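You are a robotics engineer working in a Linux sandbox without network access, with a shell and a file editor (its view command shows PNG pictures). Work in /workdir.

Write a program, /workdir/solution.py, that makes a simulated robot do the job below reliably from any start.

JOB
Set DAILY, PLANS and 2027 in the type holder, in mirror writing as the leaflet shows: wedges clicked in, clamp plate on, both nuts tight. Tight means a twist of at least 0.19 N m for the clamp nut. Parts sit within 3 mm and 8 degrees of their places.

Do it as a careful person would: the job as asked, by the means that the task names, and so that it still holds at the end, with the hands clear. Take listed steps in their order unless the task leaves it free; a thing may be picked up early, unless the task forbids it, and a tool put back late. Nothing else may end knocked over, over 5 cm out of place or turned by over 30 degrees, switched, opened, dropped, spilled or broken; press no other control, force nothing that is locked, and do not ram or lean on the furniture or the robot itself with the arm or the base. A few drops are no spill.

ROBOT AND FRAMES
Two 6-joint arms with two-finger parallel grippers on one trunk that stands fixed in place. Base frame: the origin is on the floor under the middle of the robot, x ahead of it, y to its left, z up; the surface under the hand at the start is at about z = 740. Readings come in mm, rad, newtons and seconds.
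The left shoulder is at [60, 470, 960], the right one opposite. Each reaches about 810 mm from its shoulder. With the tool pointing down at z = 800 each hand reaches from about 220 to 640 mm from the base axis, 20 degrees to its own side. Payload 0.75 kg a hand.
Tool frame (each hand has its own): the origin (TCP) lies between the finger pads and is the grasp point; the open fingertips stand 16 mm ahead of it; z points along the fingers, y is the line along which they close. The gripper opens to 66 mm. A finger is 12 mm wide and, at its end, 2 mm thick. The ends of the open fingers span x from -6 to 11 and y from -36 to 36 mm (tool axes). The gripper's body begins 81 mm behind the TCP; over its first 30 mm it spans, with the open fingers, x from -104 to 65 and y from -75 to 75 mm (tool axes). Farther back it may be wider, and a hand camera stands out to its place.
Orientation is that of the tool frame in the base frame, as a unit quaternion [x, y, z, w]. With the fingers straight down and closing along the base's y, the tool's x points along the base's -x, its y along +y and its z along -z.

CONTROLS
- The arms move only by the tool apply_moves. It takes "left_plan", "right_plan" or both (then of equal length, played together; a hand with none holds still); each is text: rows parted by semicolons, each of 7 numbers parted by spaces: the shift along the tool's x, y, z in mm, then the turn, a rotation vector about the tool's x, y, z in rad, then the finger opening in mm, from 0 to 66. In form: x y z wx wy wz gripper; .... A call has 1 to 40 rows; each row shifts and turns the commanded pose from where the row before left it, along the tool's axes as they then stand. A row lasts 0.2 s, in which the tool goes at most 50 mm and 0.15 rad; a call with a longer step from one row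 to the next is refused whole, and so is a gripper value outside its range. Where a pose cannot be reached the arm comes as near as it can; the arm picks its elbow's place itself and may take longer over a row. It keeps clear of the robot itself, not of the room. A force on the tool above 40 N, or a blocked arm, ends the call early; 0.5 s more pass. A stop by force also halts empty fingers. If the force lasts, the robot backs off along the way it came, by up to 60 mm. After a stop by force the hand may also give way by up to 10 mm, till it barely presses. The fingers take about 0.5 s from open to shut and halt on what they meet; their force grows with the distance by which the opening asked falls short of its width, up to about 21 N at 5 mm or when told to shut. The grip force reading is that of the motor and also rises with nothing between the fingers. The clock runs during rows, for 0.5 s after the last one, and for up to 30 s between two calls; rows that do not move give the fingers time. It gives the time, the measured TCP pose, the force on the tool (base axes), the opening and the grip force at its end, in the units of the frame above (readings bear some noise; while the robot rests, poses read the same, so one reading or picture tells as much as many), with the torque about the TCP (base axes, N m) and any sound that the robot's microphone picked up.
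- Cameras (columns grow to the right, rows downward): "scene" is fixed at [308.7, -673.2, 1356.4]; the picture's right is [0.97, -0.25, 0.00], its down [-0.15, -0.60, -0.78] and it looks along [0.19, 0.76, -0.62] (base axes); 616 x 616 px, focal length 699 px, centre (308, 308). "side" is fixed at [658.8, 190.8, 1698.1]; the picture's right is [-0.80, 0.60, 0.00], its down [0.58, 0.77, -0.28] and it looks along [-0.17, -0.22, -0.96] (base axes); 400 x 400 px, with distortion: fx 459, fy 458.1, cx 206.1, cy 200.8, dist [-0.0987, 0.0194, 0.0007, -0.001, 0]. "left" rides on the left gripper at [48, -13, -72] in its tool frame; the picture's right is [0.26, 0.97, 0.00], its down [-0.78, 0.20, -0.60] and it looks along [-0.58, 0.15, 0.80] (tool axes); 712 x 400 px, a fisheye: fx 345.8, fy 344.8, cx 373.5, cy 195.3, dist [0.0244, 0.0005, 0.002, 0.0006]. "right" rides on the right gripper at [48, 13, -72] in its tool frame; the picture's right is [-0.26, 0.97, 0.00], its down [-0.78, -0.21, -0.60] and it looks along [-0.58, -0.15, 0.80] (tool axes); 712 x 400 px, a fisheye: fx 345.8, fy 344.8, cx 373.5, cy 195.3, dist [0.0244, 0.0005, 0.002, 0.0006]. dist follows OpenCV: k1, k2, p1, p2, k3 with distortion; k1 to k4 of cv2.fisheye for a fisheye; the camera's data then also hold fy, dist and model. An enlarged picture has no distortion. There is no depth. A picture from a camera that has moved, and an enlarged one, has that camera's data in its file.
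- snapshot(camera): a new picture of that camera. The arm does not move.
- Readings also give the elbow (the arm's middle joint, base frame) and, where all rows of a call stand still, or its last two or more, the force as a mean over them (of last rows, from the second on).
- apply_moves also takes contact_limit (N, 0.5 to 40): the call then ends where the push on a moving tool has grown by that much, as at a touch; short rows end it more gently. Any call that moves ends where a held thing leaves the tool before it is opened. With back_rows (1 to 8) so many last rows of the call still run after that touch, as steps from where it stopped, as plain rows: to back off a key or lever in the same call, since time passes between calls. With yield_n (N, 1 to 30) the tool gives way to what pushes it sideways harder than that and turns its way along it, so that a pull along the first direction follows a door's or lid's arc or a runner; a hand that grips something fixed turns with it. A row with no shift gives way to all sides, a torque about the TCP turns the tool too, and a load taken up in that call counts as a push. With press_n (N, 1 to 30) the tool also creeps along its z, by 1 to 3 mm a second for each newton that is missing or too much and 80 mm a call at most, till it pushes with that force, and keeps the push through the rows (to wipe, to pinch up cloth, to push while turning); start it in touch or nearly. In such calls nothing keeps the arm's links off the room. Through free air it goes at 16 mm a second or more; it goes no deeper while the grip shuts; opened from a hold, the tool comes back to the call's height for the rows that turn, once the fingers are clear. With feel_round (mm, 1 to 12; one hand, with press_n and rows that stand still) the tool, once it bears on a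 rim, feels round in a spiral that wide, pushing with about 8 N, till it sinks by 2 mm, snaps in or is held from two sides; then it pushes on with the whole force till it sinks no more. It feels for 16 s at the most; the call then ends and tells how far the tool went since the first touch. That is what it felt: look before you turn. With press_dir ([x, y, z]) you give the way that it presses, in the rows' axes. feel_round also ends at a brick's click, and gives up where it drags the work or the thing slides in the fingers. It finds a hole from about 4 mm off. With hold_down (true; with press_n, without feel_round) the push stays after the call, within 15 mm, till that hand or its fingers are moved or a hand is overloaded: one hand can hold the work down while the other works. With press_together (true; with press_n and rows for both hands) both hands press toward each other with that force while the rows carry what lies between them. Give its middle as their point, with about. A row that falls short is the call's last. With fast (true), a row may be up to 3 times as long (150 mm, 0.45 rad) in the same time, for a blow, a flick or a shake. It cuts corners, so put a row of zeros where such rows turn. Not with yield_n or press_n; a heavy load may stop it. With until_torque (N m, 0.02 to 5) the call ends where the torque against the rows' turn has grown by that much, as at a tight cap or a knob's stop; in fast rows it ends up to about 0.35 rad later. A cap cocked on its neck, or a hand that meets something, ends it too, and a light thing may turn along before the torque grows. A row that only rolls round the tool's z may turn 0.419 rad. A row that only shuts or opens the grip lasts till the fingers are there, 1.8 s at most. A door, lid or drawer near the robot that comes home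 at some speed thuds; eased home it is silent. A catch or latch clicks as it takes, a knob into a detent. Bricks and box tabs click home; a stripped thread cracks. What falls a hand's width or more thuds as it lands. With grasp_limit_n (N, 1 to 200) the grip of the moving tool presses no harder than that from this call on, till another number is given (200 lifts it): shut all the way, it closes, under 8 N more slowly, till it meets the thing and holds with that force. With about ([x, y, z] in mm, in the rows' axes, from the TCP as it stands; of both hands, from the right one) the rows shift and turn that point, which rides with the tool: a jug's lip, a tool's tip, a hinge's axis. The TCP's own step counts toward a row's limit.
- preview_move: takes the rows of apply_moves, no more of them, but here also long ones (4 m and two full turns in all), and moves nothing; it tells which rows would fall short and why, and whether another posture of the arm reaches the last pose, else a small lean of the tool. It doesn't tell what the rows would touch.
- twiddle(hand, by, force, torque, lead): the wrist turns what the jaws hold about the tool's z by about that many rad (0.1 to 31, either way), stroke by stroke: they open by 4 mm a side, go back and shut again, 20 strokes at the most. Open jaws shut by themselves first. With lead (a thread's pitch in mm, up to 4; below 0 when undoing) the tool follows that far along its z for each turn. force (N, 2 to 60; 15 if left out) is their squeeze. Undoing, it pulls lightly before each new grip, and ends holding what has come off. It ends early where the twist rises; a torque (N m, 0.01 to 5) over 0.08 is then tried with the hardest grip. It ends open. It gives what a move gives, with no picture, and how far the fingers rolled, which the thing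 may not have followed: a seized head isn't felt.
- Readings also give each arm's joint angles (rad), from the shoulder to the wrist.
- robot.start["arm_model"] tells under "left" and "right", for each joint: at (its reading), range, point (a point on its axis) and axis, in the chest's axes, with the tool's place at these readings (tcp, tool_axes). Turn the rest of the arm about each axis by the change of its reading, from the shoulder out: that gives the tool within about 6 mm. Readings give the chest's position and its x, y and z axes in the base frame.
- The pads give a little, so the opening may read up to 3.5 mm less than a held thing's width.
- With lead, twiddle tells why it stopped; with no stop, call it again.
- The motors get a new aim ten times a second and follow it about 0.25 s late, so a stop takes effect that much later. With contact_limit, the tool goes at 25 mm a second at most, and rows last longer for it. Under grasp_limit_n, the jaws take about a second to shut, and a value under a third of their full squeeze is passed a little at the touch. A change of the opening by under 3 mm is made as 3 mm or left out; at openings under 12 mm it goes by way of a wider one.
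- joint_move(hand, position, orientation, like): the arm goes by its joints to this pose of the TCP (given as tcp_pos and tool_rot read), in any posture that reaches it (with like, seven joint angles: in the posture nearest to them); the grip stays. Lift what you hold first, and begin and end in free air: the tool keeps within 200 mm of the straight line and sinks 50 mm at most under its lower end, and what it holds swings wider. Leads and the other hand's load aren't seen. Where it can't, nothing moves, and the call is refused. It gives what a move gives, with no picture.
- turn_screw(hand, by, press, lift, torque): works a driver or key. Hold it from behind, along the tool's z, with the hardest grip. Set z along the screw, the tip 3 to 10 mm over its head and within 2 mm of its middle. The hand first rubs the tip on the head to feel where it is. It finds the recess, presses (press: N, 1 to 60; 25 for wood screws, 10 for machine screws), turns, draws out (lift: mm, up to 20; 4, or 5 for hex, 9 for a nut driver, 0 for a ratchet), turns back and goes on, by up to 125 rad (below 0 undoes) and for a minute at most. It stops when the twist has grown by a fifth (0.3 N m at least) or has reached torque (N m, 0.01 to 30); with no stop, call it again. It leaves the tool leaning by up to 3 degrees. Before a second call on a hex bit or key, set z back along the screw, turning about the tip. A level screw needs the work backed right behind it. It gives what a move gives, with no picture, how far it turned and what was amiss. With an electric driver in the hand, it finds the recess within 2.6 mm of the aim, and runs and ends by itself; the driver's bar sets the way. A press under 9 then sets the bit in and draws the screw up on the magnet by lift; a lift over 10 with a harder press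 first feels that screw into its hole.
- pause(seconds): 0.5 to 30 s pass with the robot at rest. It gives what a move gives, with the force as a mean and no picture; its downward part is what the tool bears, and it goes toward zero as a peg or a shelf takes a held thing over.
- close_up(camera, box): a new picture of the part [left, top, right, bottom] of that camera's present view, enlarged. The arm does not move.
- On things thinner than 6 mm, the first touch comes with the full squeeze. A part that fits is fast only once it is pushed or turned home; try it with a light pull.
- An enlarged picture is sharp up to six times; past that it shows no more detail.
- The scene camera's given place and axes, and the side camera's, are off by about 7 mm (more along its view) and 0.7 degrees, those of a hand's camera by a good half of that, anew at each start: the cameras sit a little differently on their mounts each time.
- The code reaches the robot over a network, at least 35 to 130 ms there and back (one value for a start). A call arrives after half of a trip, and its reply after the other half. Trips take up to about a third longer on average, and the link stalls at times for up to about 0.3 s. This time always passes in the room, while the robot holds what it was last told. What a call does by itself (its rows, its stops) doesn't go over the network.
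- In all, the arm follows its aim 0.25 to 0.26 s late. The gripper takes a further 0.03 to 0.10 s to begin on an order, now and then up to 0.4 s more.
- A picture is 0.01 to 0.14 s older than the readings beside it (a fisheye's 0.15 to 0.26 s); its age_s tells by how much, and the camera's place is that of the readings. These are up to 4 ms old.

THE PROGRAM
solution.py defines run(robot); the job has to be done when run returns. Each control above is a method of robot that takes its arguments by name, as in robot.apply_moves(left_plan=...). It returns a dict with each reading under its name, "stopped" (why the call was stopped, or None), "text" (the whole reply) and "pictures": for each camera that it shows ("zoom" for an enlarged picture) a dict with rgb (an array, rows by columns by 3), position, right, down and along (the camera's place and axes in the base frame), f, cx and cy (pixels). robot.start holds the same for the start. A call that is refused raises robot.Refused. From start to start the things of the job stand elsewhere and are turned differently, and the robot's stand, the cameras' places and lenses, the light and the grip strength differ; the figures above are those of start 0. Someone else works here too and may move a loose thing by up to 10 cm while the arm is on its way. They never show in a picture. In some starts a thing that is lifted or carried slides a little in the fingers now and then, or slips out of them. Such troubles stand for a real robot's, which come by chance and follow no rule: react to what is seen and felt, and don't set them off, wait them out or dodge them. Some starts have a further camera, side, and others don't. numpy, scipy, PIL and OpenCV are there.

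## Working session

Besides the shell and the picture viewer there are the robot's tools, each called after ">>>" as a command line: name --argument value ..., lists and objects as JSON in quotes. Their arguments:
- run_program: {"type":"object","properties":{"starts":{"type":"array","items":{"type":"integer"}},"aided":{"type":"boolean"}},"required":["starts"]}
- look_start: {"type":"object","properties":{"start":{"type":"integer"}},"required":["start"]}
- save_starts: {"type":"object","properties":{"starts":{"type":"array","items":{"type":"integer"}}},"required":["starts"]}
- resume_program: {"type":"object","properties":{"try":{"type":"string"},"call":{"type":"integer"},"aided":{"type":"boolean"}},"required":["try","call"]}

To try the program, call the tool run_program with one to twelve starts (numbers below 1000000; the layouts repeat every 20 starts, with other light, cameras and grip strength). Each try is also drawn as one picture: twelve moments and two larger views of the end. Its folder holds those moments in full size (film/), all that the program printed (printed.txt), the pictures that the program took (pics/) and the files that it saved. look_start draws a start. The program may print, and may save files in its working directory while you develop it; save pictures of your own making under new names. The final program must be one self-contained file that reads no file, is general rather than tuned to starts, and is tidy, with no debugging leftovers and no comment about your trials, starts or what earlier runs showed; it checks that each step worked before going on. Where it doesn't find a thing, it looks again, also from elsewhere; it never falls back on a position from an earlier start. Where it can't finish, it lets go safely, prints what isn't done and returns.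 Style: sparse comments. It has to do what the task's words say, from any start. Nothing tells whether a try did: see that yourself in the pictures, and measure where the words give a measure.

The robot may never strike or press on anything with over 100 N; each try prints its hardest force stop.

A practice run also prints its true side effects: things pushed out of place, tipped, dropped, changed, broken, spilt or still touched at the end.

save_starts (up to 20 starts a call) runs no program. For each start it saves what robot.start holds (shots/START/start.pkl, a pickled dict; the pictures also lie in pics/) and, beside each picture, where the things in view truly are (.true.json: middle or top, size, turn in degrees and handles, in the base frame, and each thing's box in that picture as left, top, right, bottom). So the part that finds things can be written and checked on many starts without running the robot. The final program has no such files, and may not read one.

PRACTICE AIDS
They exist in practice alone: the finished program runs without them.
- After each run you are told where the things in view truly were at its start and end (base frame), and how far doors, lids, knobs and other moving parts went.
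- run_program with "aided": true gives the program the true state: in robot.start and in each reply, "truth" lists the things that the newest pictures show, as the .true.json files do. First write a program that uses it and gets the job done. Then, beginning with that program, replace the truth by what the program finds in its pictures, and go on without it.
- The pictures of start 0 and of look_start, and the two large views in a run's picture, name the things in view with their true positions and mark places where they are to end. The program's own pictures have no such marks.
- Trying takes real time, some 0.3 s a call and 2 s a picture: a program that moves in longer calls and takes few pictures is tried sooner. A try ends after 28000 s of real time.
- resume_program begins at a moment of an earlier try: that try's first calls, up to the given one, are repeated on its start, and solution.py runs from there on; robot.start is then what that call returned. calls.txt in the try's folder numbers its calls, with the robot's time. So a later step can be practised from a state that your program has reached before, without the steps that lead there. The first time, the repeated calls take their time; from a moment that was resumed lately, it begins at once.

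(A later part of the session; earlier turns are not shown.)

```bash
cd /workdir && sed -n 330,660p src/d_job.py
```

```text
        return Y_END - sum(widths[:k]) - widths[k] / 2

    def slide(self, arm, index):
        """Pushes the held block, the last of its row, toward the closed end as far as the arm reaches; lets it go."""
        x, row, bottom = ROWS[index][0], self.rows[index], arm.held[:3, 3]

        def at(y):
            return flat(x, y, FLOOR - 1) @ inv(arm.held)

        def now():
            return (arm.tool @ arm.held)[1, 3]
        home = self.place_of(index, len(row) - 1)
        goal = next((y for y in np.arange(home, now(), -1.0) if arm.room(at(y)) > 0.4), now())
        for _ in range(8):
            if now() > goal - 4:
                break
            arm.step(at(min(now() + 14, goal)), bottom, FAIR, (0, 0.5, -1))
        for _ in range(3 if goal == home else 0):
            arm.step(at(home + 1.5), bottom, FAIR, (0, 1.8, -1))
            if now() > home - 0.8:
                break
        self.check(arm)
        T = arm.tool @ arm.held
        if T[2, 3] > FLOOR + 6 or abs(T[0, 3] - x) > 2.5:
            raise Failed('%s came out of its channel' % arm.part.kind.name)
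        self.release(arm, flat(x, T[1, 3], FLOOR), 34)
        for k in range(len(row) - 2, -1, -1):
            packed = row[k + 1].xy[1] + (row[k].kind.size[1] + row[k + 1].kind.size[1]) / 2
            row[k].pose = flat(x, min(max(row[k].xy[1], packed), self.place_of(index, k)), FLOOR)

    def close_row(self, index):
        """Takes the last block again where it stands, and slides the row shut with it."""
        part, x = self.rows[index][-1], ROWS[index][0]
        ends = part.pose, flat(x, self.place_of(index, len(self.rows[index]) - 1), FLOOR)
        options = [(arm, grasp(90 * arm.sign, 35, 3, 18)) for arm in (self.left, self.right)]
        arm, local = max(options, key=lambda o: (min(o[0].room(ends[0] @ o[1]), 0.4), o[0].room(ends[1] @ o[1])))
        self.pick(arm, part, local)
        self.slide(arm, index)

    def slot(self, arm, index, kind, local, packed=False):
        """The y nearest to a row's last block, as it stands or when packed, at which the arm can lower the next one."""
        row, x, half = self.rows[index], ROWS[index][0], kind.size[1] / 2
        top = Y_END - 7
        if row:
            last = self.place_of(index, len(row) - 1) - 2 if packed else row[-1].xy[1]
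            top = last - row[-1].kind.size[1] / 2 - (6 if arm is self.right else 9)
        return next((y for y in np.arange(top - half, Y_STOP + half + 5, -1.0) if arm.room(flat(x, y, FLOOR) @ local) > 0.44), None)

    def set_type(self, index, name):
        def options(part):
            arms = (self.right, self.left) if part.xy[1] < 0 else (self.left, self.right)
            grasps = ((arm, usual_grasp(part.kind, 90 * arm.sign, lean)) for arm in arms for lean in (33, 36, 39))
            return (option for option in grasps if self.slot(option[0], index, part.kind, option[1], True) is not None)
        arm, part, local = self.fetch(name, options)
        if self.slot(arm, index, part.kind, local) is None:
            self.close_row(index)
        y = self.slot(arm, index, part.kind, local)
        if y is None:
            raise Failed('there is no room for %s' % name)
        self.pick(arm, part, local)
        self.lower_into_channel(arm, ROWS[index][0], y)
        self.rows[index].append(part)
        self.slide(arm, index)
        return arm

    def finish_row(self, arm, index):
        """Checks that every block of a row stands in its place, and makes the row a landmark."""
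        x, row = ROWS[index][0], self.rows[index]
        for _ in range(3):
            arm.asked = 66
            self.travel(arm, self.viewpoint(arm, min(x, 30), 10, 115))
            view = self.check(arm)
            poses = [self.measure(view, part) for part in row]
            if any(T is None for T in poses):
                raise Failed('a block of %s is not in its place' % ROWS[index][1])
            for part, T in zip(row, poses):
                part.pose = flat(*T[:2, 3], FLOOR, yaw_of(T))
            if row[-1].xy[1] > self.place_of(index, len(row) - 1) - 1.2:
                for part in row:
                    part.landmark = Edges(apply(part.pose, part.kind.segments), 2.5, 'light', FITTED)
                return
            self.close_row(index)
            self.park(self.other(arm))
        raise Failed('%s could not be pushed together' % ROWS[index][1])

    def set_wedge(self, index, part=None):
        """Lowers a loose wedge into a row, or lifts the given one out and lowers it again."""
        arm, last, local = self.right, self.rows[index][-1], usual_grasp(KINDS['wedge'], 90, 30)
        x, y = ROWS[index][0], last.xy[1] - last.kind.size[1] / 2 - 11
        part = part or self.fetch('wedge', lambda _: [(arm, local)])[1]
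        self.pick(arm, part, local)
        snaps = arm.snaps
        self.lower_into_channel(arm, x, y, 3.5)
        self.release(arm, flat(x, y - 0.5, FLOOR), 34, 30)
        part.secured = arm.snaps > snaps
        return part

    def press_wedge(self, part):
        """Presses the wedge's middle with the shut fingers, harder and harder, until it is heard to snap in."""
        arm, R, corner = self.right, leaning(62, 25), FINGERTIPS + [6, -2, 0]
        edgewise = R @ rotm([0, 0, np.arctan2(-R[1, 0], R[1, 1])])

        def at(z):
            return pose(edgewise, np.r_[part.xy, z] - edgewise @ corner)
        self.park(self.left)
        self.approach(arm, tips_at([*part.xy, 60], R), 0)
        self.check(arm)
        arm.go(at(56))
        arm.settle(at(49), corner, FAIR, 2)
        arm.settle(at(37), corner, FAIR * [1, 1, 1, 1.5, 1.5, 2], 3)
        snaps = arm.snaps
        try:
            for force in (3, 10, 16, 22, 28):
                arm.step(at(BED - 1), corner, FAIR, (0, 0, -force))
                if arm.snaps > snaps or apply(arm.tool, corner)[2] > BED + 6:
                    break
        finally:
            part.secured = arm.snaps > snaps
        arm.go(at(62), pace=10)

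    def wedge_row(self, index):
        wedge = self.placed('wedge', ROWS[index][0]) or self.set_wedge(index)
        for attempt in range(4):
            if attempt == 2 and not wedge.secured:
                self.set_wedge(index, wedge)
            if not wedge.secured:
                self.press_wedge(wedge)
        if not wedge.secured:
            raise Failed('the wedge of %s did not click in' % ROWS[index][1])

    # The clamp

    def set_plate(self):
        def options(part):
            def merit(local):
                ends = part.pose @ local, PLATE_PLACE @ local
                return min(self.left.room(T) for T in ends) - 0.3 * (np.ptp([self.left.solve(T)[5] for T in ends]) > np.pi)
            grasps = sorted((usual_grasp(part.kind, h, 28) for h in range(-20, 110, 3)), key=merit, reverse=True)
            return [(self.left, local) for local in grasps if self.left.room(PLATE_PLACE @ local) > 0.4]
        arm, part, local = self.fetch('plate', options)
        self.pick(arm, part, local)

        def at(z, aside=(0, 0)):
            return shift(*aside, z - BED) @ PLATE_PLACE @ inv(arm.held)

        def between_holes():
            return apply(arm.held, [14, 0, 0])
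        arm.go(shift(z=70) @ arm.tool, at(75), at(60))
        self.check(arm)
        arm.settle(at(47), between_holes(), FAIR, 2)
        for aside in SEARCH[:8] * 1.3:
            self.check(arm)
            arm.settle(at(43.5, aside), between_holes(), np.array([0.7, 0.7, 1.5, 1.2, 1.2, 0.6]))
            for z in (37, 30, BED):
                arm.step(at(z, aside), between_holes(), FINE, TOUCH)
            if (arm.tool @ arm.held)[2, 3] < BED + 6:
                break
            arm.step(at(47), between_holes(), FAIR, TOUCH)
        else:
            raise Failed('the plate did not go over the studs')
        self.release(arm, PLATE_PLACE, 30, 50)
        return part

    def check_plate(self, part):
        arm = self.right
        self.park(self.left)
        self.approach(arm, self.viewpoint(arm, 0, -55, 95), 66)
        T = self.measure(self.check(arm), part)
        if T is None or np.linalg.norm(T[:2, 3] - PLATE_PLACE[:2, 3]) > 3:
            part.fitted = False
            raise Failed('the plate does not lie in its place')
        part.pose = shift(*np.clip(T[:2, 3] - PLATE_PLACE[:2, 3], -0.7, 0.7)) @ PLATE_PLACE
        part.landmark = Edges(apply(part.pose, part.kind.segments[:4]), 4, 'green', FITTED)

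    def start_nut(self, stud):
        """Feels the stud's top with the nut's rim, then seeks the spot where the nut sinks below that height."""
        def options(part):
            return [(self.right, usual_grasp(part.kind, heading, 24)) for heading in (58, 40, 75, 20, 95, 0)]
        arm, part, local = self.fetch('nut', options)
        self.pick(arm, part, local)
        arm.held = arm.held @ flat(0, 0, 0, heading_of(inv(arm.held)) - np.radians(58))

        def at(z, aside=(0, 0)):
            return flat(*np.add(stud, aside), z) @ inv(arm.held)

        def sink(aside, tolerance):
            bottom = arm.held[:3, 3]
            arm.settle(at(top + 2.2, aside), bottom, np.array([tolerance, tolerance, 1.2, 1.5, 1.5, 3]))
            for depth in (2, 5):
                arm.step(at(top - depth, aside), bottom, FINE * [0.6, 0.6, 1, 1, 1.5, 3], TOUCH)
            return (arm.tool @ arm.held)[2, 3]
        top = STUD_TOP + 1
        self.travel(arm, at(60))
        self.check(arm)
        arm.settle(at(48, (0, -6)), arm.held[:3, 3], FAIR, 2)
        self.check(arm)
        top = sink((0, -6), 1.5)
        for aside in SEARCH if abs(top - STUD_TOP) < 3.5 else ():
            arm.step(shift(z=top + 4 - (arm.tool @ arm.held)[2, 3]) @ arm.tool, arm.held[:3, 3], FAIR, TOUCH)
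            if sink(aside, 0.5) < top - 1.7:
                self.check(arm)
                T = arm.tool @ arm.held
                if np.linalg.norm(T[:2, 3] - stud) < 3:
                    self.release(arm, flat(*T[:2, 3], STUD_TOP - 3), 36, 30)
                    return part
        raise Failed('the nut did not go onto its stud')

    def above_nut(self, part, roll):
        """The hand's pose for turning a nut. At a roll of pi the grip lies across the arm's reach."""
        arm = self.right
        x, y = (apply(flat(*arm.state[6:10]), part.pose[:3, 3]) - arm.points[0])[:2]
        for lean in range(15):
            T = tips_at([*part.xy, NUT_SEAT + 4], leaning(np.degrees(np.arctan2(y, x) - arm.state[9]), lean))
            if arm.room(T @ flat(0, 0, 0, np.pi)) > 0.5:
                break
        return T @ flat(0, 0, 0, roll)

    def turn_nut(self, part, start, angle, pace, torque):
        """One stroke of the wrist with a fresh grip. True if the twist rose by the given torque."""
        arm, play = self.right, max(0, 2 - part.turned / 12)
        goal = shift(z=1.5 * play) @ self.above_nut(part, start)
        arm.roll(arm.solve(goal, arm.q)[5] - arm.q[5], 0.4, 34)
        arm.settle(goal, FINGERTIPS, np.array([1.8, 1.8, 2 + 0.4 * play, 2, 2, 8]), 10)
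        arm.grip(0)
        if not 19 < arm.opening < 26:
            arm.grip(36)
            part.fitted = self.on_stud(part)
            raise Failed('no grip on a nut')
        catching, before = part.turned < 4, arm.q[5]
        if catching:
            arm.lean_on((0, 0, -7))
        stopped = arm.roll(angle, pace, until_torque=torque)
        part.turned += arm.q[5] - before
        part.pose = flat(*part.xy, np.interp(part.turned, (0, THREAD), (STUD_TOP - 2, NUT_SEAT)))
        if stopped:
            arm.grip(34)
            arm.anchor()
        elif catching:
            arm.lean_on((0, 0, 7))
        return 'torque' in stopped

    def on_stud(self, part):
        arm = self.right
        for y in (-75, -95, -60):
            self.travel(arm, self.viewpoint(arm, -0.8 * part.xy[0], y, 85))
            if self.measure(self.check(arm), part) is not None:
                return True
        return False

    def run_down(self, part):
        for _ in range(26):
            if self.turn_nut(part, 0.37, 2.4, 0.2, 0.12) and part.turned > THREAD - 4:
                return
        raise Failed('a nut did not run down')

    def tighten(self, part):
        """Runs a nut down, then twists it slowly: once to feel that it bears, once hard, and once more as a proof."""
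        arm, goal = self.right, self.above_nut(part, 0.37)
        self.park(self.left)
        self.approach(arm, shift(z=35) @ goal, 36)
        arm.go(shift(z=24) @ goal)
        self.check(arm)
        arm.settle(shift(z=18) @ goal, FINGERTIPS, FAIR * [1.3, 1.3, 1.6, 1, 1, 2], 4)
        for _ in range(4):
            self.run_down(part)
            bears, _, holds = [self.turn_nut(part, np.pi - 0.5, 1.05, 0.027, torque) for torque in (0.26, 0.35, 0.26)]
            if bears and holds:
                break
        else:
            raise Failed('a nut could not be twisted tight')
        arm.go(shift(z=40) @ arm.tool, pace=10)
        part.secured = self.on_stud(part)
        if not part.secured:
            raise Failed('a nut is not seen on its seat')

    def set_row(self, index):
        arm = self.right
        for name in ROWS[index][1][::-1][len(self.rows[index]):]:
            arm = self.set_type(index, name)
        if not self.rows[index][-1].landmark:
            self.finish_row(arm, index)

    def placed(self, name, x):
        return next((p for p in self.parts if p.fitted and p.kind.name == name and abs(p.xy[0] - x) < 15), None)

    def proceed(self):
        for index in range(3):
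            self.set_row(index)
        for index in range(3):
            self.wedge_row(index)
        plate = self.placed('plate', 0) or self.set_plate()
        if not plate.landmark:
            self.check_plate(plate)
        for stud in STUDS:
            nut = self.placed('nut', stud[0]) or self.start_nut(stud)
            if not nut.secured:
                self.tighten(nut)
        self.park(self.right)

    def give_up(self):
        for action in (self.free_hands, lambda: self.park(self.right), lambda: self.park(self.left)):
            try:
                action()
            except (Failed, self.robot.Refused) as trouble:
                print('Trouble:', trouble)
        done = [part.kind.name for part in self.parts if part.secured or part.landmark]
        steps = [('setting ' + text, len(row) == len(text) and row[-1].landmark) for row, (_, text) in zip(self.rows, ROWS)]
        steps += [('clicking the wedges in', done.count('wedge') == 3), ('putting the plate on', 'plate' in done),
                  ('tightening the nuts', done.count('nut') == 2)]
        print('Not done:', ', '.join(name for name, finished in steps if not finished) or 'clearing the hands')

    def work(self, fresh=True):
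        setbacks, best = 0, 0
        while setbacks < 3:
            try:
                if fresh:
                    self.recover()
                return self.proceed()
            except (Failed, self.robot.Refused) as trouble:
                print('Trouble:', trouble)
                progress = sum(part.fitted for part in self.parts)
                setbacks, best, fresh = 1 if progress > best else setbacks + 1, max(best, progress), True
        self.give_up()


def run(robot):
    Job(robot).work()
```

```bash
cd /workdir && cat src/b_vision.py
```

```text
# What may cover a spot in a picture; an outline is looked for under everything up to its own level.
FITTED, HELD, FINGER = 1, 2, 3


class Edges:
    """Points along edges, each with its direction and the side on which the even face lies."""

    def __init__(self, segments, step, shade, level, bars=None):
        X, along, inward, hiding = [], [], [], []
        for a, b, *flag in segments:
            a, b = np.array(a, float), np.array(b, float)
            length = np.linalg.norm(b - a)
            n, d = max(1, int(round(length / step))), (b - a) / length
            X += [a + (b - a) * (k + 0.5) / n for k in range(n)]
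            along += [d] * n
            inward += [[-d[1], d[0], 0]] * n
            hiding += [bool(flag)] * n
        self.X, self.along, self.inward, self.hiding = map(np.array, (X, along, inward, hiding))
        self.shade, self.level, self.bars = shade, level, bars

    def in_sight(self, eye):
        if self.bars is None:
            return np.ones(len(self.X), bool)
        ray = eye - self.X
        behind = (ray * self.inward).sum(1) < 0
        ray = np.where(np.abs(ray) < 1e-9, 1e-9, ray)[:, None]
        a, b = (self.bars[:, 0] + 0.05 - self.X[:, None]) / ray, (self.bars[:, 1] - 0.05 - self.X[:, None]) / ray
        blocked = (np.maximum(a, b).min(2) > np.maximum(np.minimum(a, b).max(2), 0)).any(1)
        return np.where(self.hiding, behind, ~blocked)


def loop(points, z):
    points = [(x, y, z) for x, y in points]
    return list(zip(points, points[1:] + points[:1]))


def rectangle(x0, x1, y0, y1):
    return np.array([(x0, y0), (x1, y0), (x1, y1), (x0, y1)], float)


def circle(x, y, r, n=24):
    a = np.arange(n) * 2 * np.pi / n
    return np.c_[np.cos(a), np.sin(a)] * r / np.cos(np.pi / n) + [x, y]


def holder_model(bevel=0.95, side=68.6, end=92.6, bed=-54.8):
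    rails = [(-side, -45 - CHANNEL), (-45 + CHANNEL, -CHANNEL), (CHANNEL, 45 - CHANNEL), (45 + CHANNEL, side)]
    bars = [(a, b, Y_STOP, Y_END, RAIL) for a, b in rails]
    bars += [(-side, side, Y_END, end, RAIL), (-side - 0.5, side + 0.5, -end - 0.5, bed, BED)]
    segments = []
    for x0, x1, y0, y1, z in bars:
        segments += loop(rectangle(x0 + bevel, x1 - bevel, y0 + bevel, y1 - bevel), z)
    segments += loop(rectangle(-side + 0.5, side - 0.5, bed, Y_STOP - bevel), STOP)
    for x, _ in ROWS:
        outline = rectangle(x - CHANNEL, x + CHANNEL, Y_STOP, Y_END)
        segments += loop(outline, FLOOR)
        for k, (a, b) in enumerate(loop(outline, 0)):
            z = (RAIL if k else STOP) - bevel
            segments.append(((*a[:2], z), (*b[:2], z), 'hiding'))
    bars.append((-side, side, bed, Y_STOP, STOP))
    return Edges(segments, 2.5, 'light', 0, np.array([[(x0, y0, 0), (x1, y1, z)] for x0, x1, y0, y1, z in bars], float))


HOLDER = holder_model()


def tone(rgb, name):
    r, g, b = np.moveaxis(rgb.astype(np.float32), -1, 0)
    return {'light': lambda: 0.3 * r + 0.5 * g + 0.2 * b, 'grey': lambda: np.minimum(np.minimum(r, g), b),
            'red': lambda: np.maximum(r - 1.6 * g + 0.4 * b, 0), 'green': lambda: np.maximum(g - r + 15, 0)}[name]()


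def lattice(counts, step):
    return np.moveaxis(np.mgrid[-counts[0]:counts[0] + 1, -counts[1]:counts[1] + 1], 0, -1) * step


def raised(points, z):
    return np.concatenate([points, np.full(points.shape[:-1] + (1,), z)], -1)


class Kind:
    """A sort of part: its box, and the bright outline on top by which it is found."""

    def __init__(self, name, size, top, shade, enough, outlines, period=2 * np.pi):
        self.name, self.size, self.top, self.shade, self.period = name, np.array(size, float), top, shade, period
        self.glare = 1e-3 if name in ('wedge', 'plate') else 0.5
        self.enough, self.plain = enough, 0.85 if size[1] < 50 else 0.7
        self.outlines = []
        for k, points in enumerate(outlines):
            anticlockwise = cv2.contourArea(points.astype(np.float32), True) > 0
            self.outlines.append(points if anticlockwise == (k == 0) else points[::-1])
        self.segments = np.array([s for o in self.outlines for s in loop(o, top)])
        self.edges = Edges(self.segments, 1.0 if size[1] < 50 else 2.0, shade, HELD)
        self.reach = self.size[:2] / 2 + (-1.3 if name in GLYPHS else 2.5)
        self.step = 0.7 if size[1] < 50 else 2.0
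        self.counts = (self.reach / self.step).astype(int)
        self.grid = lattice(self.counts, self.step).reshape(-1, 2)
        canvas = np.zeros((1400, 1400), np.float32)
        cv2.fillPoly(canvas, [np.round(o[:, ::-1] * 10 + 700).astype(np.int32) for o in self.outlines], 1.0)
        self.area, self.centroid = canvas.sum() / 100, (np.argwhere(canvas).mean(0) - 700) / 10
        self.pattern = ndi.map_coordinates(cv2.GaussianBlur(canvas, (0, 0), 5), (self.grid * 10 + 700).T, order=1)

    def corners(self, pad=0.0):
        half = self.size[:2] / 2 + pad
        rim = rectangle(-half[0], half[0], -half[1], half[1])
        rim = np.vstack([np.linspace(a, b, 4, endpoint=False) for a, b in zip(rim, np.roll(rim, -1, 0))])
        return np.vstack([raised(rim, z) for z in (0, self.top)])


KINDS = {name: Kind(name, (25, 25 if name.isdigit() else 20, 29), 31.0, 'light', 0.75,
                    [np.array(part.split(), float).reshape(-1, 2) / 10 for part in text.split('/')],
                    np.pi if name in 'INS0' else 2 * np.pi) for name, text in GLYPHS.items()}
KINDS['wedge'] = Kind('wedge', (25, 22, 16), 16.0, 'red', 0.62, [rectangle(-12.5, 12.5, -11, 11)], np.pi)
KINDS['nut'] = Kind('nut', (24, 24, 10), 10.0, 'grey', 0.6, [circle(0, 0, 12, 48), circle(0, 0, 3.1, 16)], 1e-6)
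KINDS['plate'] = Kind('plate', (64, 124, 4), 4.0, 'green', 0.6,
                      [rectangle(-31.9, 31.9, -61.9, 61.9), circle(14, 44, 3.7), circle(14, -44, 3.7)])
KNOB = np.array([2.0, 0.0])


def likeness(samples, pattern, seen=None):
    weight = np.ones(samples.shape) if seen is None else seen.astype(float)
    total = weight.sum(-1, keepdims=True) + 1e-9
    a = (samples - (samples * weight).sum(-1, keepdims=True) / total) * weight
    b = (pattern - (pattern * weight).sum(-1, keepdims=True) / total) * weight
    return (a * b).sum(-1) / np.sqrt((a * a).sum(-1) * (b * b).sum(-1) + 1e-6)


class View:
    """A picture, its camera's pose in the holder's frame, and a mask of what is covered in it."""

    def __init__(self, picture, camera):
        self.picture, self.camera = picture, camera
        self.covered = np.zeros(picture['rgb'].shape[:2], np.uint8)
        self.tones = {}

    def tone(self, name):
        if name not in self.tones:
            self.tones[name] = tone(self.picture['rgb'], name)
        return self.tones[name]

    def pixels(self, X, T=np.eye(4)):
        p = self.picture
        x, y, z = np.moveaxis(apply(inv(self.camera) @ T, X), -1, 0)
        if p.get('model') == 'fisheye':
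            r = np.hypot(x, y) + 1e-9
            t = np.arctan2(r, z)
            scale = t * np.polyval([*p['dist'][::-1], 1], t * t) / r
        else:
            scale = 1 / np.maximum(z, 1e-3)
        return np.stack([p['cx'] + p['f'] * x * scale, p['cy'] + p.get('fy', p['f']) * y * scale], -1) - 0.5

    def sample(self, image, u, outside=None):
        if outside is None:
            return ndi.map_coordinates(image, [u[..., 1], u[..., 0]], order=1, mode='nearest')
        return ndi.map_coordinates(image, [u[..., 1], u[..., 0]], order=0, cval=outside)

    def seen(self, u, level=HELD):
        return self.sample(self.covered, u, FINGER) <= level

    def cover(self, X, T, level):
        u = np.clip(self.pixels(X, T), -4000, 4000).astype(np.int32)
        self.covered = np.maximum(self.covered, cv2.fillConvexPoly(np.zeros_like(self.covered), cv2.convexHull(u), level))

    def cover_fingers(self, tool, opening):
        for sign in (-1, 1):
            corners = np.array([(24, 60, -52), (22, 25, -45), (7, 1, 17), (6, -0.5, 17), (-7, -0.5, 17),
                                (-32, 2, -50), (-20, 70, -50), (24, 60, -52)], float)
            corners[:, 1] = sign * (corners[:, 1] + opening / 2)
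            X = np.vstack([np.linspace(a, b, 10) for a, b in zip(corners, corners[1:])])
            outline = [np.clip(self.pixels(X, tool), -4000, 4000).astype(np.int32)]
            cv2.fillPoly(self.covered, outline, FINGER)
            cv2.polylines(self.covered, outline, True, FINGER, int(self.picture['f'] / 35))

    def fingertip(self, T, side, radius=60):
        """The pixel of a dark finger's foremost corner, which is expected at T."""
        corners = np.array([(0, 0, 0), (0, 2, 0), (-12, 0, 0), (-12, 2, 0), (5, 0, -20), (5, 9, -20), (-20, 0, -20)])
        u = self.pixels(corners * [1, side, 1], T)
        inside = np.zeros((2 * radius + 1,) * 2, np.float32)
        cv2.fillConvexPoly(inside, cv2.convexHull(np.round(u - u[0] + radius).astype(np.int32)), 1)
        weight = np.maximum(1 - np.linalg.norm(lattice((radius, radius), 1 / radius), axis=2), 0)
        light = cv2.GaussianBlur(self.picture['rgb'].max(2).astype(np.float32), (0, 0), 1)
        outer, inner = (cv2.filter2D(np.log(light + 12), -1, k / k.sum()) for k in (weight * (1 - inside), weight * inside))
        rows, columns = np.indices(light.shape)
        best = np.where(np.hypot(columns - u[0, 0], rows - u[0, 1]) < 180, outer - inner, -9).argmax()
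        low, high = np.exp(inner.flat[best]) - 12, np.exp(outer.flat[best]) - 12
        dark = cv2.morphologyEx((light < 0.8 * low + 0.2 * high).astype(np.uint8), cv2.MORPH_OPEN, np.ones((5, 5), np.uint8))
        near = np.hypot(columns - columns.flat[best], rows - rows.flat[best]) < 12
        best = np.where(near & (dark > 0), rows + 0.5 * side * columns, np.inf).argmin()
        return columns.flat[best], rows.flat[best]

    def plan(self, shade, z, centre, half, scale):
        """The picture as seen from above at a height; rows run along x and columns along y."""
        steps = np.arange(-half, half, 1 / scale)
        X = np.stack([*np.meshgrid(centre[0] + steps, centre[1] + steps, indexing='ij'),
                      np.full((len(steps),) * 2, z)], -1)
        u = self.pixels(X)
        return self.sample(self.tone(shade), u), self.seen(u), X

    def profiles(self, edges, T, offsets, reach):
        """For each edge point in view, how much each offset along its normal looks like the end of the even face."""
        keep = edges.in_sight((inv(T) @ self.camera)[:3, 3]) & self.seen(self.pixels(edges.X, T), edges.level)
        X = edges.X[keep]
        u = self.pixels(X, T)
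        t = self.pixels(X + 0.2 * edges.along[keep], T) - u
        t /= np.linalg.norm(t, axis=1, keepdims=True) + 1e-9
        n = np.c_[-t[:, 1], t[:, 0]]
        n *= np.sign(((u - self.pixels(X + 0.2 * edges.inward[keep], T)) * n).sum(1, keepdims=True))
        line = u[:, None] + n[:, None] * offsets[:, None]
        values = sum(self.sample(self.tone(edges.shade), line + k * t[:, None]) for k in (-1.5, 0, 1.5)) / 3
        slope = ndi.gaussian_filter1d(values, 1.2, axis=1, order=1) * 2
        inside = np.roll(values, 6, 1)
        strength, full = (-slope, 0.08) if edges.bars is None else (np.abs(slope), 0.03)
        strength = strength / (inside + 25)
        before = np.roll(ndi.maximum_filter1d(np.abs(slope), 6, axis=1), 8, 1) / (inside + 25)
        a, c = np.roll(strength, 1, 1), np.roll(strength, -1, 1)
        peak = (strength >= a) & (strength > c)
        seen = self.seen(line, edges.level)
        usable = seen & (np.abs(offsets) <= reach) & (inside > 0.3 * np.percentile(values[seen] if seen.any() else 0, 90))
        score = np.clip((strength - 1.2 * before - 0.008) / full, 0, 1) * peak * usable
        exact = offsets + 0.25 * (a - c) / np.minimum(a - 2 * strength + c, -1e-9)
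        return X, u, n, np.where(peak, exact, offsets), score

    def fit(self, outlines, T, prior, reach, glare=1e-3):
        """Refines a pose on edges, which glare may widen by about so many pixels.
        Returns the pose, its covariance, and the number and share of points that agree."""
        information, d = np.linalg.inv(block_diag(prior, glare ** 2)), np.zeros(7)
        steps = np.diag([0.01] * 3 + [1e-4] * 3 + [0.01])
        for k, radius in enumerate([reach] + [r for r in (10, 7, 5, 3.5, 2.5, 2.5) if r < reach]):
            offsets = np.arange(-radius - 7, radius + 3.1, 0.5)
            X, u, n, exact, score = map(np.concatenate, zip(*(self.profiles(edges, T @ twist(d[:6]), offsets, radius)
                                                              for edges in outlines)))
            if len(X) < 10:
                return T, prior, 0, 0.0
            expected, width = np.full(len(u), d[6]), radius / 2
            if k == 0 and reach > 6:
                expected, width = n @ best_shift(n, offsets, score, reach), 4.0
            best = np.arange(len(u)), (score * np.exp(-0.5 * ((offsets - expected[:, None]) / width) ** 2)).argmax(1)
            found, trust, error = u + n * exact[best][:, None], score[best], expected - exact[best]

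            def residual(e):
                return ((self.pixels(X, T @ twist(e[:6])) - found) * n).sum(1) + e[6]
            for _ in range(3):
                r = residual(d)
                J = np.stack([(residual(d + s) - r) / s.sum() for s in steps], 1)
                w = trust / (1 + (error / (0.7 * width)) ** 2) ** 2 / max(3.0, width ** 2)
                total = (J.T * w) @ J + information
                d = d - np.linalg.solve(total, (J.T * w) @ r + information @ d)
                error = residual(d)
        agree = (np.abs(error) < 1.2) & (trust > 0.3)
        return T @ twist(d[:6]), np.linalg.inv(total)[:6, :6], int(agree.sum()), agree.mean()

    def likeness(self, kind, T):
        u = self.pixels(raised(kind.grid, kind.top), T)
        seen = self.seen(u)
        return likeness(self.sample(self.tone(kind.shade), u), kind.pattern, seen) if seen.mean() > 0.25 else 0.0

    def refine(self, kind, T, prior, reach=10):
        """The pose of a part near T, and how like the part the picture is there."""
        T = self.fit([kind.edges], T, prior, reach, kind.glare)[0]
        return T, self.likeness(kind, T)

    def locate(self, kind, T, prior, radius):
        """As refine, for a part that may lie up to a radius (mm) to the side of T."""
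        n = int(radius / kind.step)
        u = self.pixels(raised(lattice(kind.counts + n, kind.step), kind.top), T)
        image, seen = (sliding_window_view(a, 2 * kind.counts + 1).reshape((2 * n + 1) ** 2, -1)
                       for a in (self.sample(self.tone(kind.shade), u), self.seen(u)))
        best = (likeness(image, kind.pattern, seen) * (seen.mean(1) > 0.25)).argmax()
        return self.refine(kind, T @ shift(*lattice((n, n), kind.step).reshape(-1, 2)[best]), prior)

    def detect(self, kinds, centre, half, base=0.0):
        """Upright parts of kinds that share a tone and a height, as (kind, pose, likeness)."""
        shade, scale = kinds[0].shade, 2.0
        image, seen, X = self.plan(shade, base + kinds[0].top, centre, half, scale)
        size = int(scale * (8 + min(kinds[0].size[:2]))) | 1
        local = cv2.dilate(image, np.ones((size, size), np.uint8))
        mask = (image > 0.6 * local) & (local > 45) & seen
        _, _, stats, centroids = cv2.connectedComponentsWithStats(mask.astype(np.uint8))
        found = []
        for area, (column, row) in zip(stats[1:, 4] / scale ** 2, centroids[1:]):
            middle, guesses = X[0, 0, :2] + np.array([row, column]) / scale, []
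            for kind in (k for k in kinds if 0.55 < area / k.area < 1.6):
                yaws = np.arange(-kind.period / 2, kind.period / 2, 0.08)
                turns = np.array([rotm([0, 0, a])[:2, :2] for a in yaws])
                points = np.einsum('aij,nj->ain', turns, kind.grid - kind.centroid) + (middle - X[0, 0, :2])[:, None]
                scores = likeness(ndi.map_coordinates(image, np.moveaxis(points, 1, 0) * scale, order=1), kind.pattern)
                for k in {scores.argmax(), (scores.argmax() + len(yaws) // 2) % len(yaws)}:
                    guesses.append((scores[k], kind, flat(*(middle - turns[k] @ kind.centroid), base, yaws[k])))
            guesses = sorted((g for g in guesses if g[0] > 0.55), key=lambda g: -g[0])[:3]
            fits = [(kind, *self.refine(kind, T, spread(2, 2, 4, 0.01, 0.01, 0.1), 6)) for _, kind, T in guesses]
            found += sorted((f for f in fits if f[2] > f[0].plain), key=lambda f: -f[2])[:1]
        return found

    def find_holder(self, centre, half=190):
        """The pose at which a bright rectangle of the holder's size lies on a dark ground, or None."""
        image, seen, X = self.plan('light', RAIL, centre, half, 0.5)
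        image, seen = np.log(image + 10) * seen, seen.astype(np.float32)
        grid = np.moveaxis(np.mgrid[-130:131:2, -130:131:2], 0, -1)
        found = []
        for yaw in np.radians(np.arange(-30, 31, 3)):
            local = grid @ rotm([0, 0, yaw])[:2, :2]
            score = 0
            for axis, sign in ((0, -1), (0, 1), (1, -1), (1, 1)):
                beyond = sign * local[..., axis] - HALF_SIZE[axis]
                band = (np.abs(beyond) < 10) & (np.abs(local[..., 1 - axis]) < HALF_SIZE[1 - axis])
                inner, outer = ((band & side).astype(np.float32) for side in (beyond < 0, beyond > 0))
                a, n, b, m = (cv2.filter2D(i, -1, k / k.sum(), borderType=cv2.BORDER_CONSTANT)
                              for k in (inner, outer) for i in (image, seen))
                score = score + (a / (n + 1e-3) - b / (m + 1e-3)) * np.clip(3 * np.minimum(n, m), 0, 1)
            best = np.unravel_index(score.argmax(), score.shape)
            found.append((score[best], flat(*X[best][:2], 0, yaw)))
        T = max(found, key=lambda f: f[0])[1]
        T, _, count, share = self.fit([HOLDER], T, spread(6, 6, 8, 0.04, 0.04, 0.05), 10)
        return flat(*T[:2, 3], 0, yaw_of(T)) if count > 150 and share > 0.45 else None


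def best_shift(normals, offsets, score, reach):
    score = ndi.gaussian_filter1d(ndi.maximum_filter1d(score, 5, axis=1), 2.5, axis=1)
    shifts = np.mgrid[-reach:reach + 1, -reach:reach + 1].reshape(2, -1).T
    index = np.clip(np.round((shifts @ normals.T - offsets[0]) * 2).astype(int), 0, len(offsets) - 1)
    votes = score[np.arange(len(normals)), index].sum(1)
    return shifts[(votes * (1 - 0.15 * (shifts ** 2).sum(1) / reach ** 2)).argmax()]


def stated_pose(picture):
    R = Rotation.from_matrix(np.stack([picture[k] for k in ('right', 'down', 'along')], 1)).as_matrix()
    return pose(R, picture['position'])
```

```bash
cd /workdir && cat dev/nut.sh; cat dev/e6.py; cat dev/tail.py; cat dev/ed.py; cat dev/quiet.txt; cat dev/tr.sh; ls runs | tail -14
```

```text
# nut.sh RUN from to : compact nut strokes
awk -v a=$2 -v b=$3 '$1>=a && $1<=b' runs/$1/log.txt | grep -E "roll|grip r 0|turn_nut|>>|PRINT|settled" | sed -E 's/ +/ /g; s/>> apply_moves stopped in row ([0-9]+) \(right hand\): the (.{12}).*/STOP\1 \2/; s/== turn_nut nut [0-9.]+ [0-9.]+ [0-9.]+/\n T/; s/lead -?[0-9]+ //; s/grip r 0 ([0-9.]+) .*/g\1/; s/^ ?[0-9]+ //' | tr '\n' ' ' | sed 's/ T /\nT /g' | cut -c1-230; echo
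def experiment(job):
    job.recover()
    plate = job.set_plate(); job.check_plate(plate)
    for stud in STUDS[::-1]:
        job.tighten(job.start_nut(stud))
    job.park(job.right)


# ---- dev hooks ----
import pickle, time, traceback, base64, zlib, io
np.set_printoptions(precision=1, suppress=True, linewidth=200, floatmode='fixed')
REAL = []
LOG, TEXT, COUNT, JOB, CHECK = [], [], [0], [None], {}
def say(*a):
    TEXT.append('%4d ' % COUNT[0] + ' '.join(('%.2f' % v if isinstance(v, float) else str(v)) for v in a))
def fmt(T):
    return '%s %s' % (T[:3, 3], np.degrees(rotv(T[:3, :3])))
class Proxy:
    def __init__(s, r): s.r, s.start, s.Refused = r, r.start, r.Refused
    def __getattr__(s, name):
        f = getattr(s.r, name)
        def call(**k):
            t=time.time(); o = f(**k); COUNT[0] += 1; REAL.append((COUNT[0], name, round(time.time()-t,1), o.get('t')))
            LOG.append(('call', COUNT[0], name, k, {a: b for a, b in o.items() if a != 'pictures'}))
            extra = [l for l in o.get('text', '').split('\n') if l and not l.startswith(('t:', 'left_', 'right_', 'chest', 'left joints', 'right joints', 'stops so far'))]
            if o.get('stopped') or (extra and name not in ('snapshot', 'close_up')): say('  >>', name, o.get('stopped'), '|'.join(extra)[:400])
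            return o
        return call
def hook(cls, name, before=None, after=None):
    f = getattr(cls, name, None)
    if f is None: return
    def g(s, *a, **k):
        m = before(s, *a, **k) if before else None
        o = f(s, *a, **k)
        if after: after(s, m, o, *a, **k)
        return o
    setattr(cls, name, g)
def _fb(s, path, still=0, push=None): return s.q.copy(), s.rising.copy(), s.falling.copy()
def _fa(s, m, o, path, still=0, push=None):
    free = push is None
    LOG.append(('follow', COUNT[0], s.side, dict(q0=m[0], rising=m[1], falling=m[2], path=np.array(path), q=s.q.copy(), qc=s.inverse(s.command, s.q), way=s.way.copy(), free=free, asked=s.asked, opening=s.opening)))
    T = s.tool; G = s.tool_at(path[-1])
    say('   mv', s.side[0], len(path), 'tip', apply(T, FINGERTIPS), 'err', apply(T, FINGERTIPS) - apply(G, FINGERTIPS), 'dq', np.round((s.q - path[-1]) * 1e3).astype(int), *(() if free else ('C', s.reply[s.side + '_contact_force'], 'part', (T @ s.held)[:3, 3] if s.part else '')))
hook(Arm, 'follow', _fb, _fa)
def _la(s, m, o, box=None):
    if not hasattr(s, 'm0'): s.m0 = inv(s.chain(s.q)) @ stated_pose(o.picture)
    dd = stated_pose(o.picture)[:3, 3] - (s.chain(s.q) @ s.m0)[:3, 3]
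    say('  look', s.side[0], box or '', dd if np.abs(dd).max() > 0.35 else '')
    LOG.append(('look', COUNT[0], s.side, dict(camera=o.camera.copy(), mount=s.mount.copy(), q=s.q.copy(), state=s.state.copy(), cov=s.cov.copy(), opening=s.opening, box=box)))
hook(Arm, 'look', None, _la)
FITS = []
hook(View, 'fit', None, lambda s, m, o, edges, *a, **k: FITS.append(o) if edges[0] is HOLDER else None)
def _ra(s, m, o, view, *a, **k):
    T = s.tool; b = max(FITS, key=lambda f: f[2]) if FITS else (0, 0, 0, 0.0); FITS.clear()
    LOG.append(('reg', COUNT[0], s.side, dict(camera=view.camera.copy(), covered=cv2.imencode('.png', view.covered)[1], ok=o, fit=b, q=s.q.copy(), before=m, after=T, mount=s.mount.copy())))
    say('  reg', s.side[0], o, b[2], float(b[3]), 'd', apply(T, FINGERTIPS) - apply(m, FINGERTIPS), np.degrees(rotv(T[:3, :3] @ m[:3, :3].T)))
hook(Arm, 'register', lambda s, *a, **k: s.tool, _ra)
hook(Arm, 'calibrate', None, lambda s, m, o, v: say('  cal', s.side, o, s.mount[:3, 3]))
hook(Arm, 'grip', None, lambda s, m, o, g, *a, **k: say('  grip', s.side[0], g, s.opening, s.reply[s.side + '_gripper_force']))
hook(Arm, 'roll', None, lambda s, m, o, a, *b, **k: say('  roll', float(a), 'q %.2f lead %.0f' % (s.q[5], 1e3 * (s.inverse(s.command, s.q) - s.q)[5]), 'tip', apply(s.tool, FINGERTIPS), 'M %.2f' % s.reply[s.side + '_moment'][2], s.opening))
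hook(Arm, 'settle', None, lambda s, m, o, *a, **k: say('   settled', float(o)) if o > 1 else None)
DEPTH = [0]
def _db(s, *a, **k): DEPTH[0] += 1
def _da(s, m, o, *a, **k):
    DEPTH[0] -= 1
    if o: say('  det', '; '.join('%s %s %.0f %.2f' % (f[0].name, f[1][:3, 3], np.degrees(yaw_of(f[1])), f[2]) for f in o))
hook(View, 'detect', _db, _da)
hook(View, 'refine', None, lambda s, m, o, kind, T, *a, **k: None if DEPTH[0] else say('  fit', kind.name, fmt(o[0]), 'moved', o[0][:3, 3] - T[:3, 3], float(o[1])))
def dump(job):
    def plain(o):
        if isinstance(o, Kind): return ('@kind', o.name)
        if isinstance(o, Part): return ('@part', next(i for i, p in enumerate(allparts) if p is o))
        if isinstance(o, Edges): return ('@edges', vars(o))
        if isinstance(o, Arm): return ('@arm', o.side)
        if isinstance(o, list): return [plain(v) for v in o]
        if isinstance(o, tuple): return tuple(plain(v) for v in o)
        if isinstance(o, dict): return {k: plain(v) for k, v in o.items()}
        return o
    allparts = list(job.parts)
    skip = ('robot', 'reply', 'left', 'right')
    d = lambda o: {k: plain(v) for k, v in vars(o).items() if k not in skip}
    return pickle.dumps(dict(job=d(job), parts=[d(p) for p in allparts], left=d(job.left), right=d(job.right)))
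def load(blob, robot):
    S = pickle.loads(blob); job = Job.__new__(Job); job.robot = robot
    parts = [Part.__new__(Part) for _ in S['parts']]; job.left, job.right = Arm.__new__(Arm), Arm.__new__(Arm)
    def rich(o):
        if isinstance(o, tuple) and len(o) == 2 and isinstance(o[0], str) and o[0][:1] == '@':
            if o[0] == '@edges':
                e = Edges.__new__(Edges); vars(e).update(o[1]); return e
            return KINDS[o[1]] if o[0] == '@kind' else parts[o[1]] if o[0] == '@part' else getattr(job, o[1])
        if isinstance(o, list): return [rich(v) for v in o]
        if isinstance(o, tuple): return tuple(rich(v) for v in o)
        if isinstance(o, dict): return {k: rich(v) for k, v in o.items()}
        return o
    for o, d in [(job, S['job']), (job.left, S['left']), (job.right, S['right'])] + list(zip(parts, S['parts'])): vars(o).update(rich(d))
    for p in parts: vars(p).setdefault('landmark', None); vars(p).setdefault('secured', False); vars(p).setdefault('turned', 0.0)
    for a in (job.left, job.right): vars(a).setdefault('part', None); vars(a).setdefault('snaps', 0); vars(a).setdefault('calibrated', True); a.robot = robot; a.read(robot.start)
    return job
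def mark(name):
    def before(s, *a, **k):
        JOB[0] = s
        say('==', name, *[getattr(v, 'side', getattr(getattr(v, 'kind', v), 'name', v)) for v in a if not isinstance(v, np.ndarray)])
        try: CHECK[COUNT[0]] = dump(s)
        except Exception as e: say('nodump', e)
    return before
for _n, _f in list(vars(Job).items()):
    if callable(_f) and _n[0] != '_' and _n not in QUIET: hook(Job, _n, mark(_n))
def _rb(s):
    if s.parts:
        for cam, box in (('scene', [150, 130, 616, 596]),):
            s.robot.close_up(camera=cam, box=box)
        for a in (s.left, s.right):
            if a.part: a.look()
hook(Job, 'recover', _rb)
_run = run
def print(*a, _p=print): say('PRINT', *a); _p(*a)
def run(robot):
    P = Proxy(robot); t0 = time.time()
    try:
        if RESUME:
            COUNT[0] = RESUME[0]
            JOB[0] = load(zlib.decompress(base64.b64decode(RESUME[1])), P); experiment(JOB[0])
        elif 'experiment' in globals(): experiment(Job(P))
        else: _run(P)
    except Exception:
        say(traceback.format_exc()); print(traceback.format_exc()[-200:])
    finally:
        try: CHECK[COUNT[0]] = dump(JOB[0])
        except Exception as e: say('nodump', e)
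        pickle.dump(dict(log=LOG, check=CHECK, real=REAL), open('log.pkl', 'wb')); open('log.txt', 'w').write('\n'.join(TEXT) + '\n')
        print('calls', COUNT[0], 'real %.0f cpu %.0f' % (time.time() - t0, time.process_time()))
import re
G,V,A,J='src/a_geom.py','src/b_vision.py','src/c_arm.py','src/d_job.py'
def sub(f,a,b,n=1):
    s=open(f).read(); assert s.count(a)>=1,(f,a); assert n!=1 or s.count(a)==1,(f,a,s.count(a)); open(f,'w').write(s.replace(a,b))
def block(f,name,new):
    s=open(f).read()
    m=re.search(r'    def %s\(.*?(?=\n    def |\n    @|\n    # |\n\n\ndef |\n\n\nclass |\Z)'%name,s,re.S); assert m,name
    open(f,'w').write(s[:m.start()]+new.strip('\n')+('\n' if s[m.end():].startswith('\n    ') or m.end()==len(s) else '')+s[m.end():])
other viewpoint travel look note slot park check work register measure place_of set_row clearance opening_for free_place missing proceed fetch placed approach
free_hands wedge_row above_nut
#!/bin/bash
# tr.sh RUN from to : condensed log
awk -v a=$2 -v b=$3 '$1>=a && $1<=b' $(ls -d /workdir/runs/$1* | head -1)/log.txt | grep -v "  look" | sed -E 's/ +/ /g; s/\[ /[/g; s/ dq \[[^]]*\]//; s/ C \[[^]]*\]/ C/' | cut -c1-${4:-130}
025_start0
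025_start11
025_start3
025_start8
026_start22
026_start25
026_start29
026_start32
026_start33
026_start34
026_start36
026_start37
026_start38
026_start39
```

```bash
cd /workdir && grep -n "== tighten\|== start_nut\|PRINT" runs/026_start37/log.txt | tail -8; L=$(grep "== tighten" runs/026_start37/log.txt | head -1 | awk '{print $1}'); dev/nut.sh 026_start37 $L 2000
```

```text
507: 319 PRINT Trouble: stopped in row 5 (right hand): the held thing left the tool; the commanded pose is now the measured one
625: 395 PRINT Trouble: stopped in row 13 (right hand): the held thing left the tool; the commanded pose is now the measured one
916: 592 == start_nut (-44.0, -70.7)
926: 599 PRINT Trouble: stopped in row 5 (right hand): the held thing left the tool; the commanded pose is now the measured one
961: 624 == start_nut (-44.0, -70.7)
994: 647 == tighten nut
1105: 736 == start_nut (44.0, -70.7)
1145: 764 == tighten nutbash: dev/nut.sh: Permission denied
```

```bash
cd /workdir && bash dev/nut.sh 026_start37 647 2000
```

```text
 
T 0.12 roll 0.01 q -2.77 tip [-43.3 -69.3 53.7] M 0.04 33.20 g22.50 roll 2.40 q -0.37 tip [-43.3 -69.7 37.0] M 0.09 21.20  
T 0.12 roll -2.39 q -2.75 tip [-44.0 -70.8 38.7] M -0.07 34.20 g21.20 roll 2.40 q -0.37 tip [-43.0 -68.9 38.4] M 0.10 21.20  
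T 0.12 roll -2.40 q -2.76 tip [-42.7 -68.8 40.1] M -0.12 34.20 g21.50 roll 2.40 q -0.38 tip [-43.3 -68.9 37.5] M 0.09 21.20  
T 0.12 roll -2.39 q -2.74 tip [-46.3 -73.1 36.4] M -0.03 34.20 g21.20 roll 2.40 q -0.37 tip [-43.4 -69.2 38.8] M 0.10 21.20  
T 0.12 roll -2.39 q -2.74 tip [-43.3 -70.8 38.7] M -0.06 34.20 g21.20 roll 2.40 q -0.37 tip [-43.8 -70.2 38.7] M 0.08 21.20  
T 0.12 roll -2.40 q -2.74 tip [-43.4 -70.7 39.2] M 0.00 34.20 g21.20 roll 2.40 q -0.36 tip [-43.6 -69.9 39.9] M 0.06 21.20  
T 0.12 roll -2.40 q -2.74 tip [-43.6 -71.0 40.0] M -0.08 34.20 g21.20 roll 2.40 q -0.37 tip [-44.0 -70.7 36.7] M 0.11 21.20  
T 0.12 roll -2.39 q -2.75 tip [-43.3 -70.9 35.4] M -0.04 34.20 g21.20 roll 2.40 q -0.37 tip [-43.9 -70.4 35.0] M 0.11 21.20  
T 0.12 roll -2.40 q -2.74 tip [-44.2 -71.8 34.8] M -0.03 34.20 g21.50 roll 2.40 q -0.36 tip [-43.4 -69.1 34.4] M 0.07 21.20  
T 0.12 roll -2.40 q -2.75 tip [-44.3 -71.4 33.0] M -0.09 34.20 g21.20 roll 2.40 q -0.38 tip [-44.2 -70.7 34.2] M 0.12 21.20  
T 0.12 roll -2.39 q -2.74 tip [-43.6 -71.3 35.6] M -0.08 34.20 g21.20 roll 2.40 q -0.36 tip [-43.9 -70.4 35.6] M 0.09 21.20  
T 0.12 roll -2.40 q -2.74 tip [-43.9 -71.0 35.9] M -0.03 34.20 g21.20 roll 2.40 q -0.37 tip [-44.0 -70.4 35.7] M 0.13 21.20  
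T 0.12 roll -2.40 q -2.74 tip [-44.4 -72.1 36.4] M -0.04 34.20 g21.20 roll 2.40 q -0.36 tip [-43.8 -70.1 36.3] M 0.07 21.20  
T 0.12 roll -2.40 q -2.74 tip [-43.8 -71.1 36.6] M -0.06 34.20 g21.20 roll 2.40 q -0.37 tip [-44.6 -71.2 36.4] M 0.15 21.20  
T 0.12 roll -2.39 q -2.74 tip [-43.4 -71.3 39.2] M -0.08 34.20 g21.20 roll 2.40 q -0.38 tip [-44.7 -71.6 35.8] M 0.13 21.20  
T 0.12 roll -2.39 q -2.74 tip [-43.6 -71.1 35.2] M -0.08 34.20 g21.20 roll 2.40 q -0.36 tip [-44.4 -71.0 34.1] M 0.12 21.20  
T 0.12 roll -2.40 q -2.75 tip [-43.6 -71.2 32.7] M -0.12 34.20 g21.20 STOP4 torque grew  roll 2.40 q -2.11 tip [-42.5 -71.5 36.6] M -0.38 21.20  
T 0.26 roll 1.62 q -0.50 tip [-43.1 -71.0 36.7] M 0.06 34.20 g21.20 STOP7 torque grew  roll 1.05 q -0.34 tip [-44.1 -70.5 36.6] M 0.00 21.50  
T 0.35 roll -0.15 q -0.49 tip [-44.3 -70.6 36.7] M -0.05 34.50 g21.50 STOP7 torque grew  roll 1.05 q -0.34 tip [-43.9 -70.2 36.7] M -0.07 21.50  
T 0.26 roll -0.15 q -0.49 tip [-44.5 -69.5 36.6] M -0.03 34.50 g21.80 STOP6 torque grew  roll 1.05 q -0.36 tip [-44.1 -69.9 36.6] M -0.04 21.20 g22.20 settled 1.08 settled 1.09  
T 0.12 roll 0.00 q -2.77 tip [ 44.3 -71.8 50.4] M -0.01 33.20 g21.50 roll 2.40 q -0.38 tip [ 45.1 -68.8 41.6] M 0.08 21.20  
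T 0.12 roll -2.38 q -2.75 tip [ 45.5 -69.2 43.7] M -0.09 34.20 g21.50 roll 2.40 q -0.38 tip [ 44.7 -69.2 41.0] M 0.12 21.20  
T 0.12 roll -2.39 q -2.75 tip [ 43.8 -70.1 40.7] M -0.07 34.20 g21.20 roll 2.40 q -0.37 tip [ 44.5 -69.5 41.3] M 0.12 21.20  
T 0.12 roll -2.40 q -2.74 tip [ 44.2 -70.3 40.2] M -0.07 34.20 g21.20 roll 2.40 q -0.36 tip [ 44.4 -69.8 40.6] M 0.10 21.20  
T 0.12 roll -2.40 q -2.75 tip [ 43.9 -70.4 40.4] M -0.08 34.20 g21.20 roll 2.40 q -0.38 tip [ 44.5 -69.5 37.8] M 0.07 21.20  
T 0.12 roll -2.39 q -2.74 tip [ 42.6 -71.2 35.6] M -0.07 34.20 g21.50 roll 2.40 q -0.37 tip [ 44.9 -68.5 35.8] M 0.11 21.50  
T 0.12 roll -2.40 q -2.74 tip [ 40.0 -69.5 33.2] M -0.01 33.50 g21.20 roll 2.40 q -0.35 tip [ 43.7 -70.4 36.2] M 0.10 21.50  
T 0.12 roll -2.41 q -2.74 tip [ 44.2 -71.4 39.7] M -0.07 34.50 g21.50 roll 2.40 q -0.35 tip [ 43.1 -71.4 35.7] M 0.14 21.50  
T 0.12 roll -2.41 q -2.74 tip [ 43.9 -71.8 32.7] M -0.09 34.50 g21.50 roll 2.40 q -0.33 tip [ 43.6 -70.3 38.0] M 0.11 21.50  
T 0.12 roll -2.43 q -2.74 tip [ 44.1 -70.4 37.4] M -0.07 34.50 g21.20 roll 2.40 q -0.37 tip [ 42.9 -71.5 37.9] M 0.11 21.20  
T 0.12 roll -2.40 q -2.73 tip [ 43.3 -72.1 36.4] M -0.06 34.20 g21.20 roll 2.40 q -0.36 tip [ 43.3 -71.0 37.2] M 0.14 21.50  
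T 0.12 roll -2.40 q -2.75 tip [ 42.2 -71.4 36.6] M -0.04 34.50 g21.50 roll 2.40 q -0.36 tip [ 43.3 -70.4 37.8] M 0.16 21.20  
T 0.12 roll -2.40 q -2.75 tip [ 44.3 -69.6 39.1] M -0.03 34.20 g21.20 roll 2.40 q -0.33 tip [ 42.6 -71.5 33.1] M 0.12 21.50  
T 0.12 roll -2.44 q -2.74 tip [ 40.3 -69.8 32.1] M -0.09 33.50 g21.20 roll 2.40 q -0.31 tip [ 42.1 -72.7 36.8] M 0.12 21.20  
T 0.12 roll -2.45 q -2.74 tip [ 43.4 -71.8 38.6] M -0.09 34.20 g21.20 roll 2.40 q -0.30 tip [ 41.6 -72.9 35.3] M 0.11 21.50  
T 0.12 roll -2.46 q -2.75 tip [ 44.6 -71.3 38.2] M -0.07 34.50 g21.20 STOP12 torque grew  roll 2.40 q -0.35 tip [ 42.2 -72.4 35.6] M -0.30 21.20  
T 0.26 roll -0.14 q -0.49 tip [ 41.8 -72.3 35.7] M -0.10 34.20 g22.00 STOP10 torque grew  roll 1.05 q -0.22 tip [ 44.2 -69.0 36.7] M -0.07 21.50  
T 0.35 roll -0.28 q -0.49 tip [ 43.2 -69.5 36.8] M -0.04 34.50 g22.80 STOP15 torque grew  roll 1.05 q -0.13 tip [ 43.2 -70.8 36.8] M 0.09 21.50  
T 0.26 roll -0.37 q -0.48 tip [ 41.4 -72.0 36.7] M -0.07 34.50 g22.80 STOP14 torque grew  roll 1.05 q -0.13 tip [ 42.3 -71.9 36.8] M -0.10 21.20 
```

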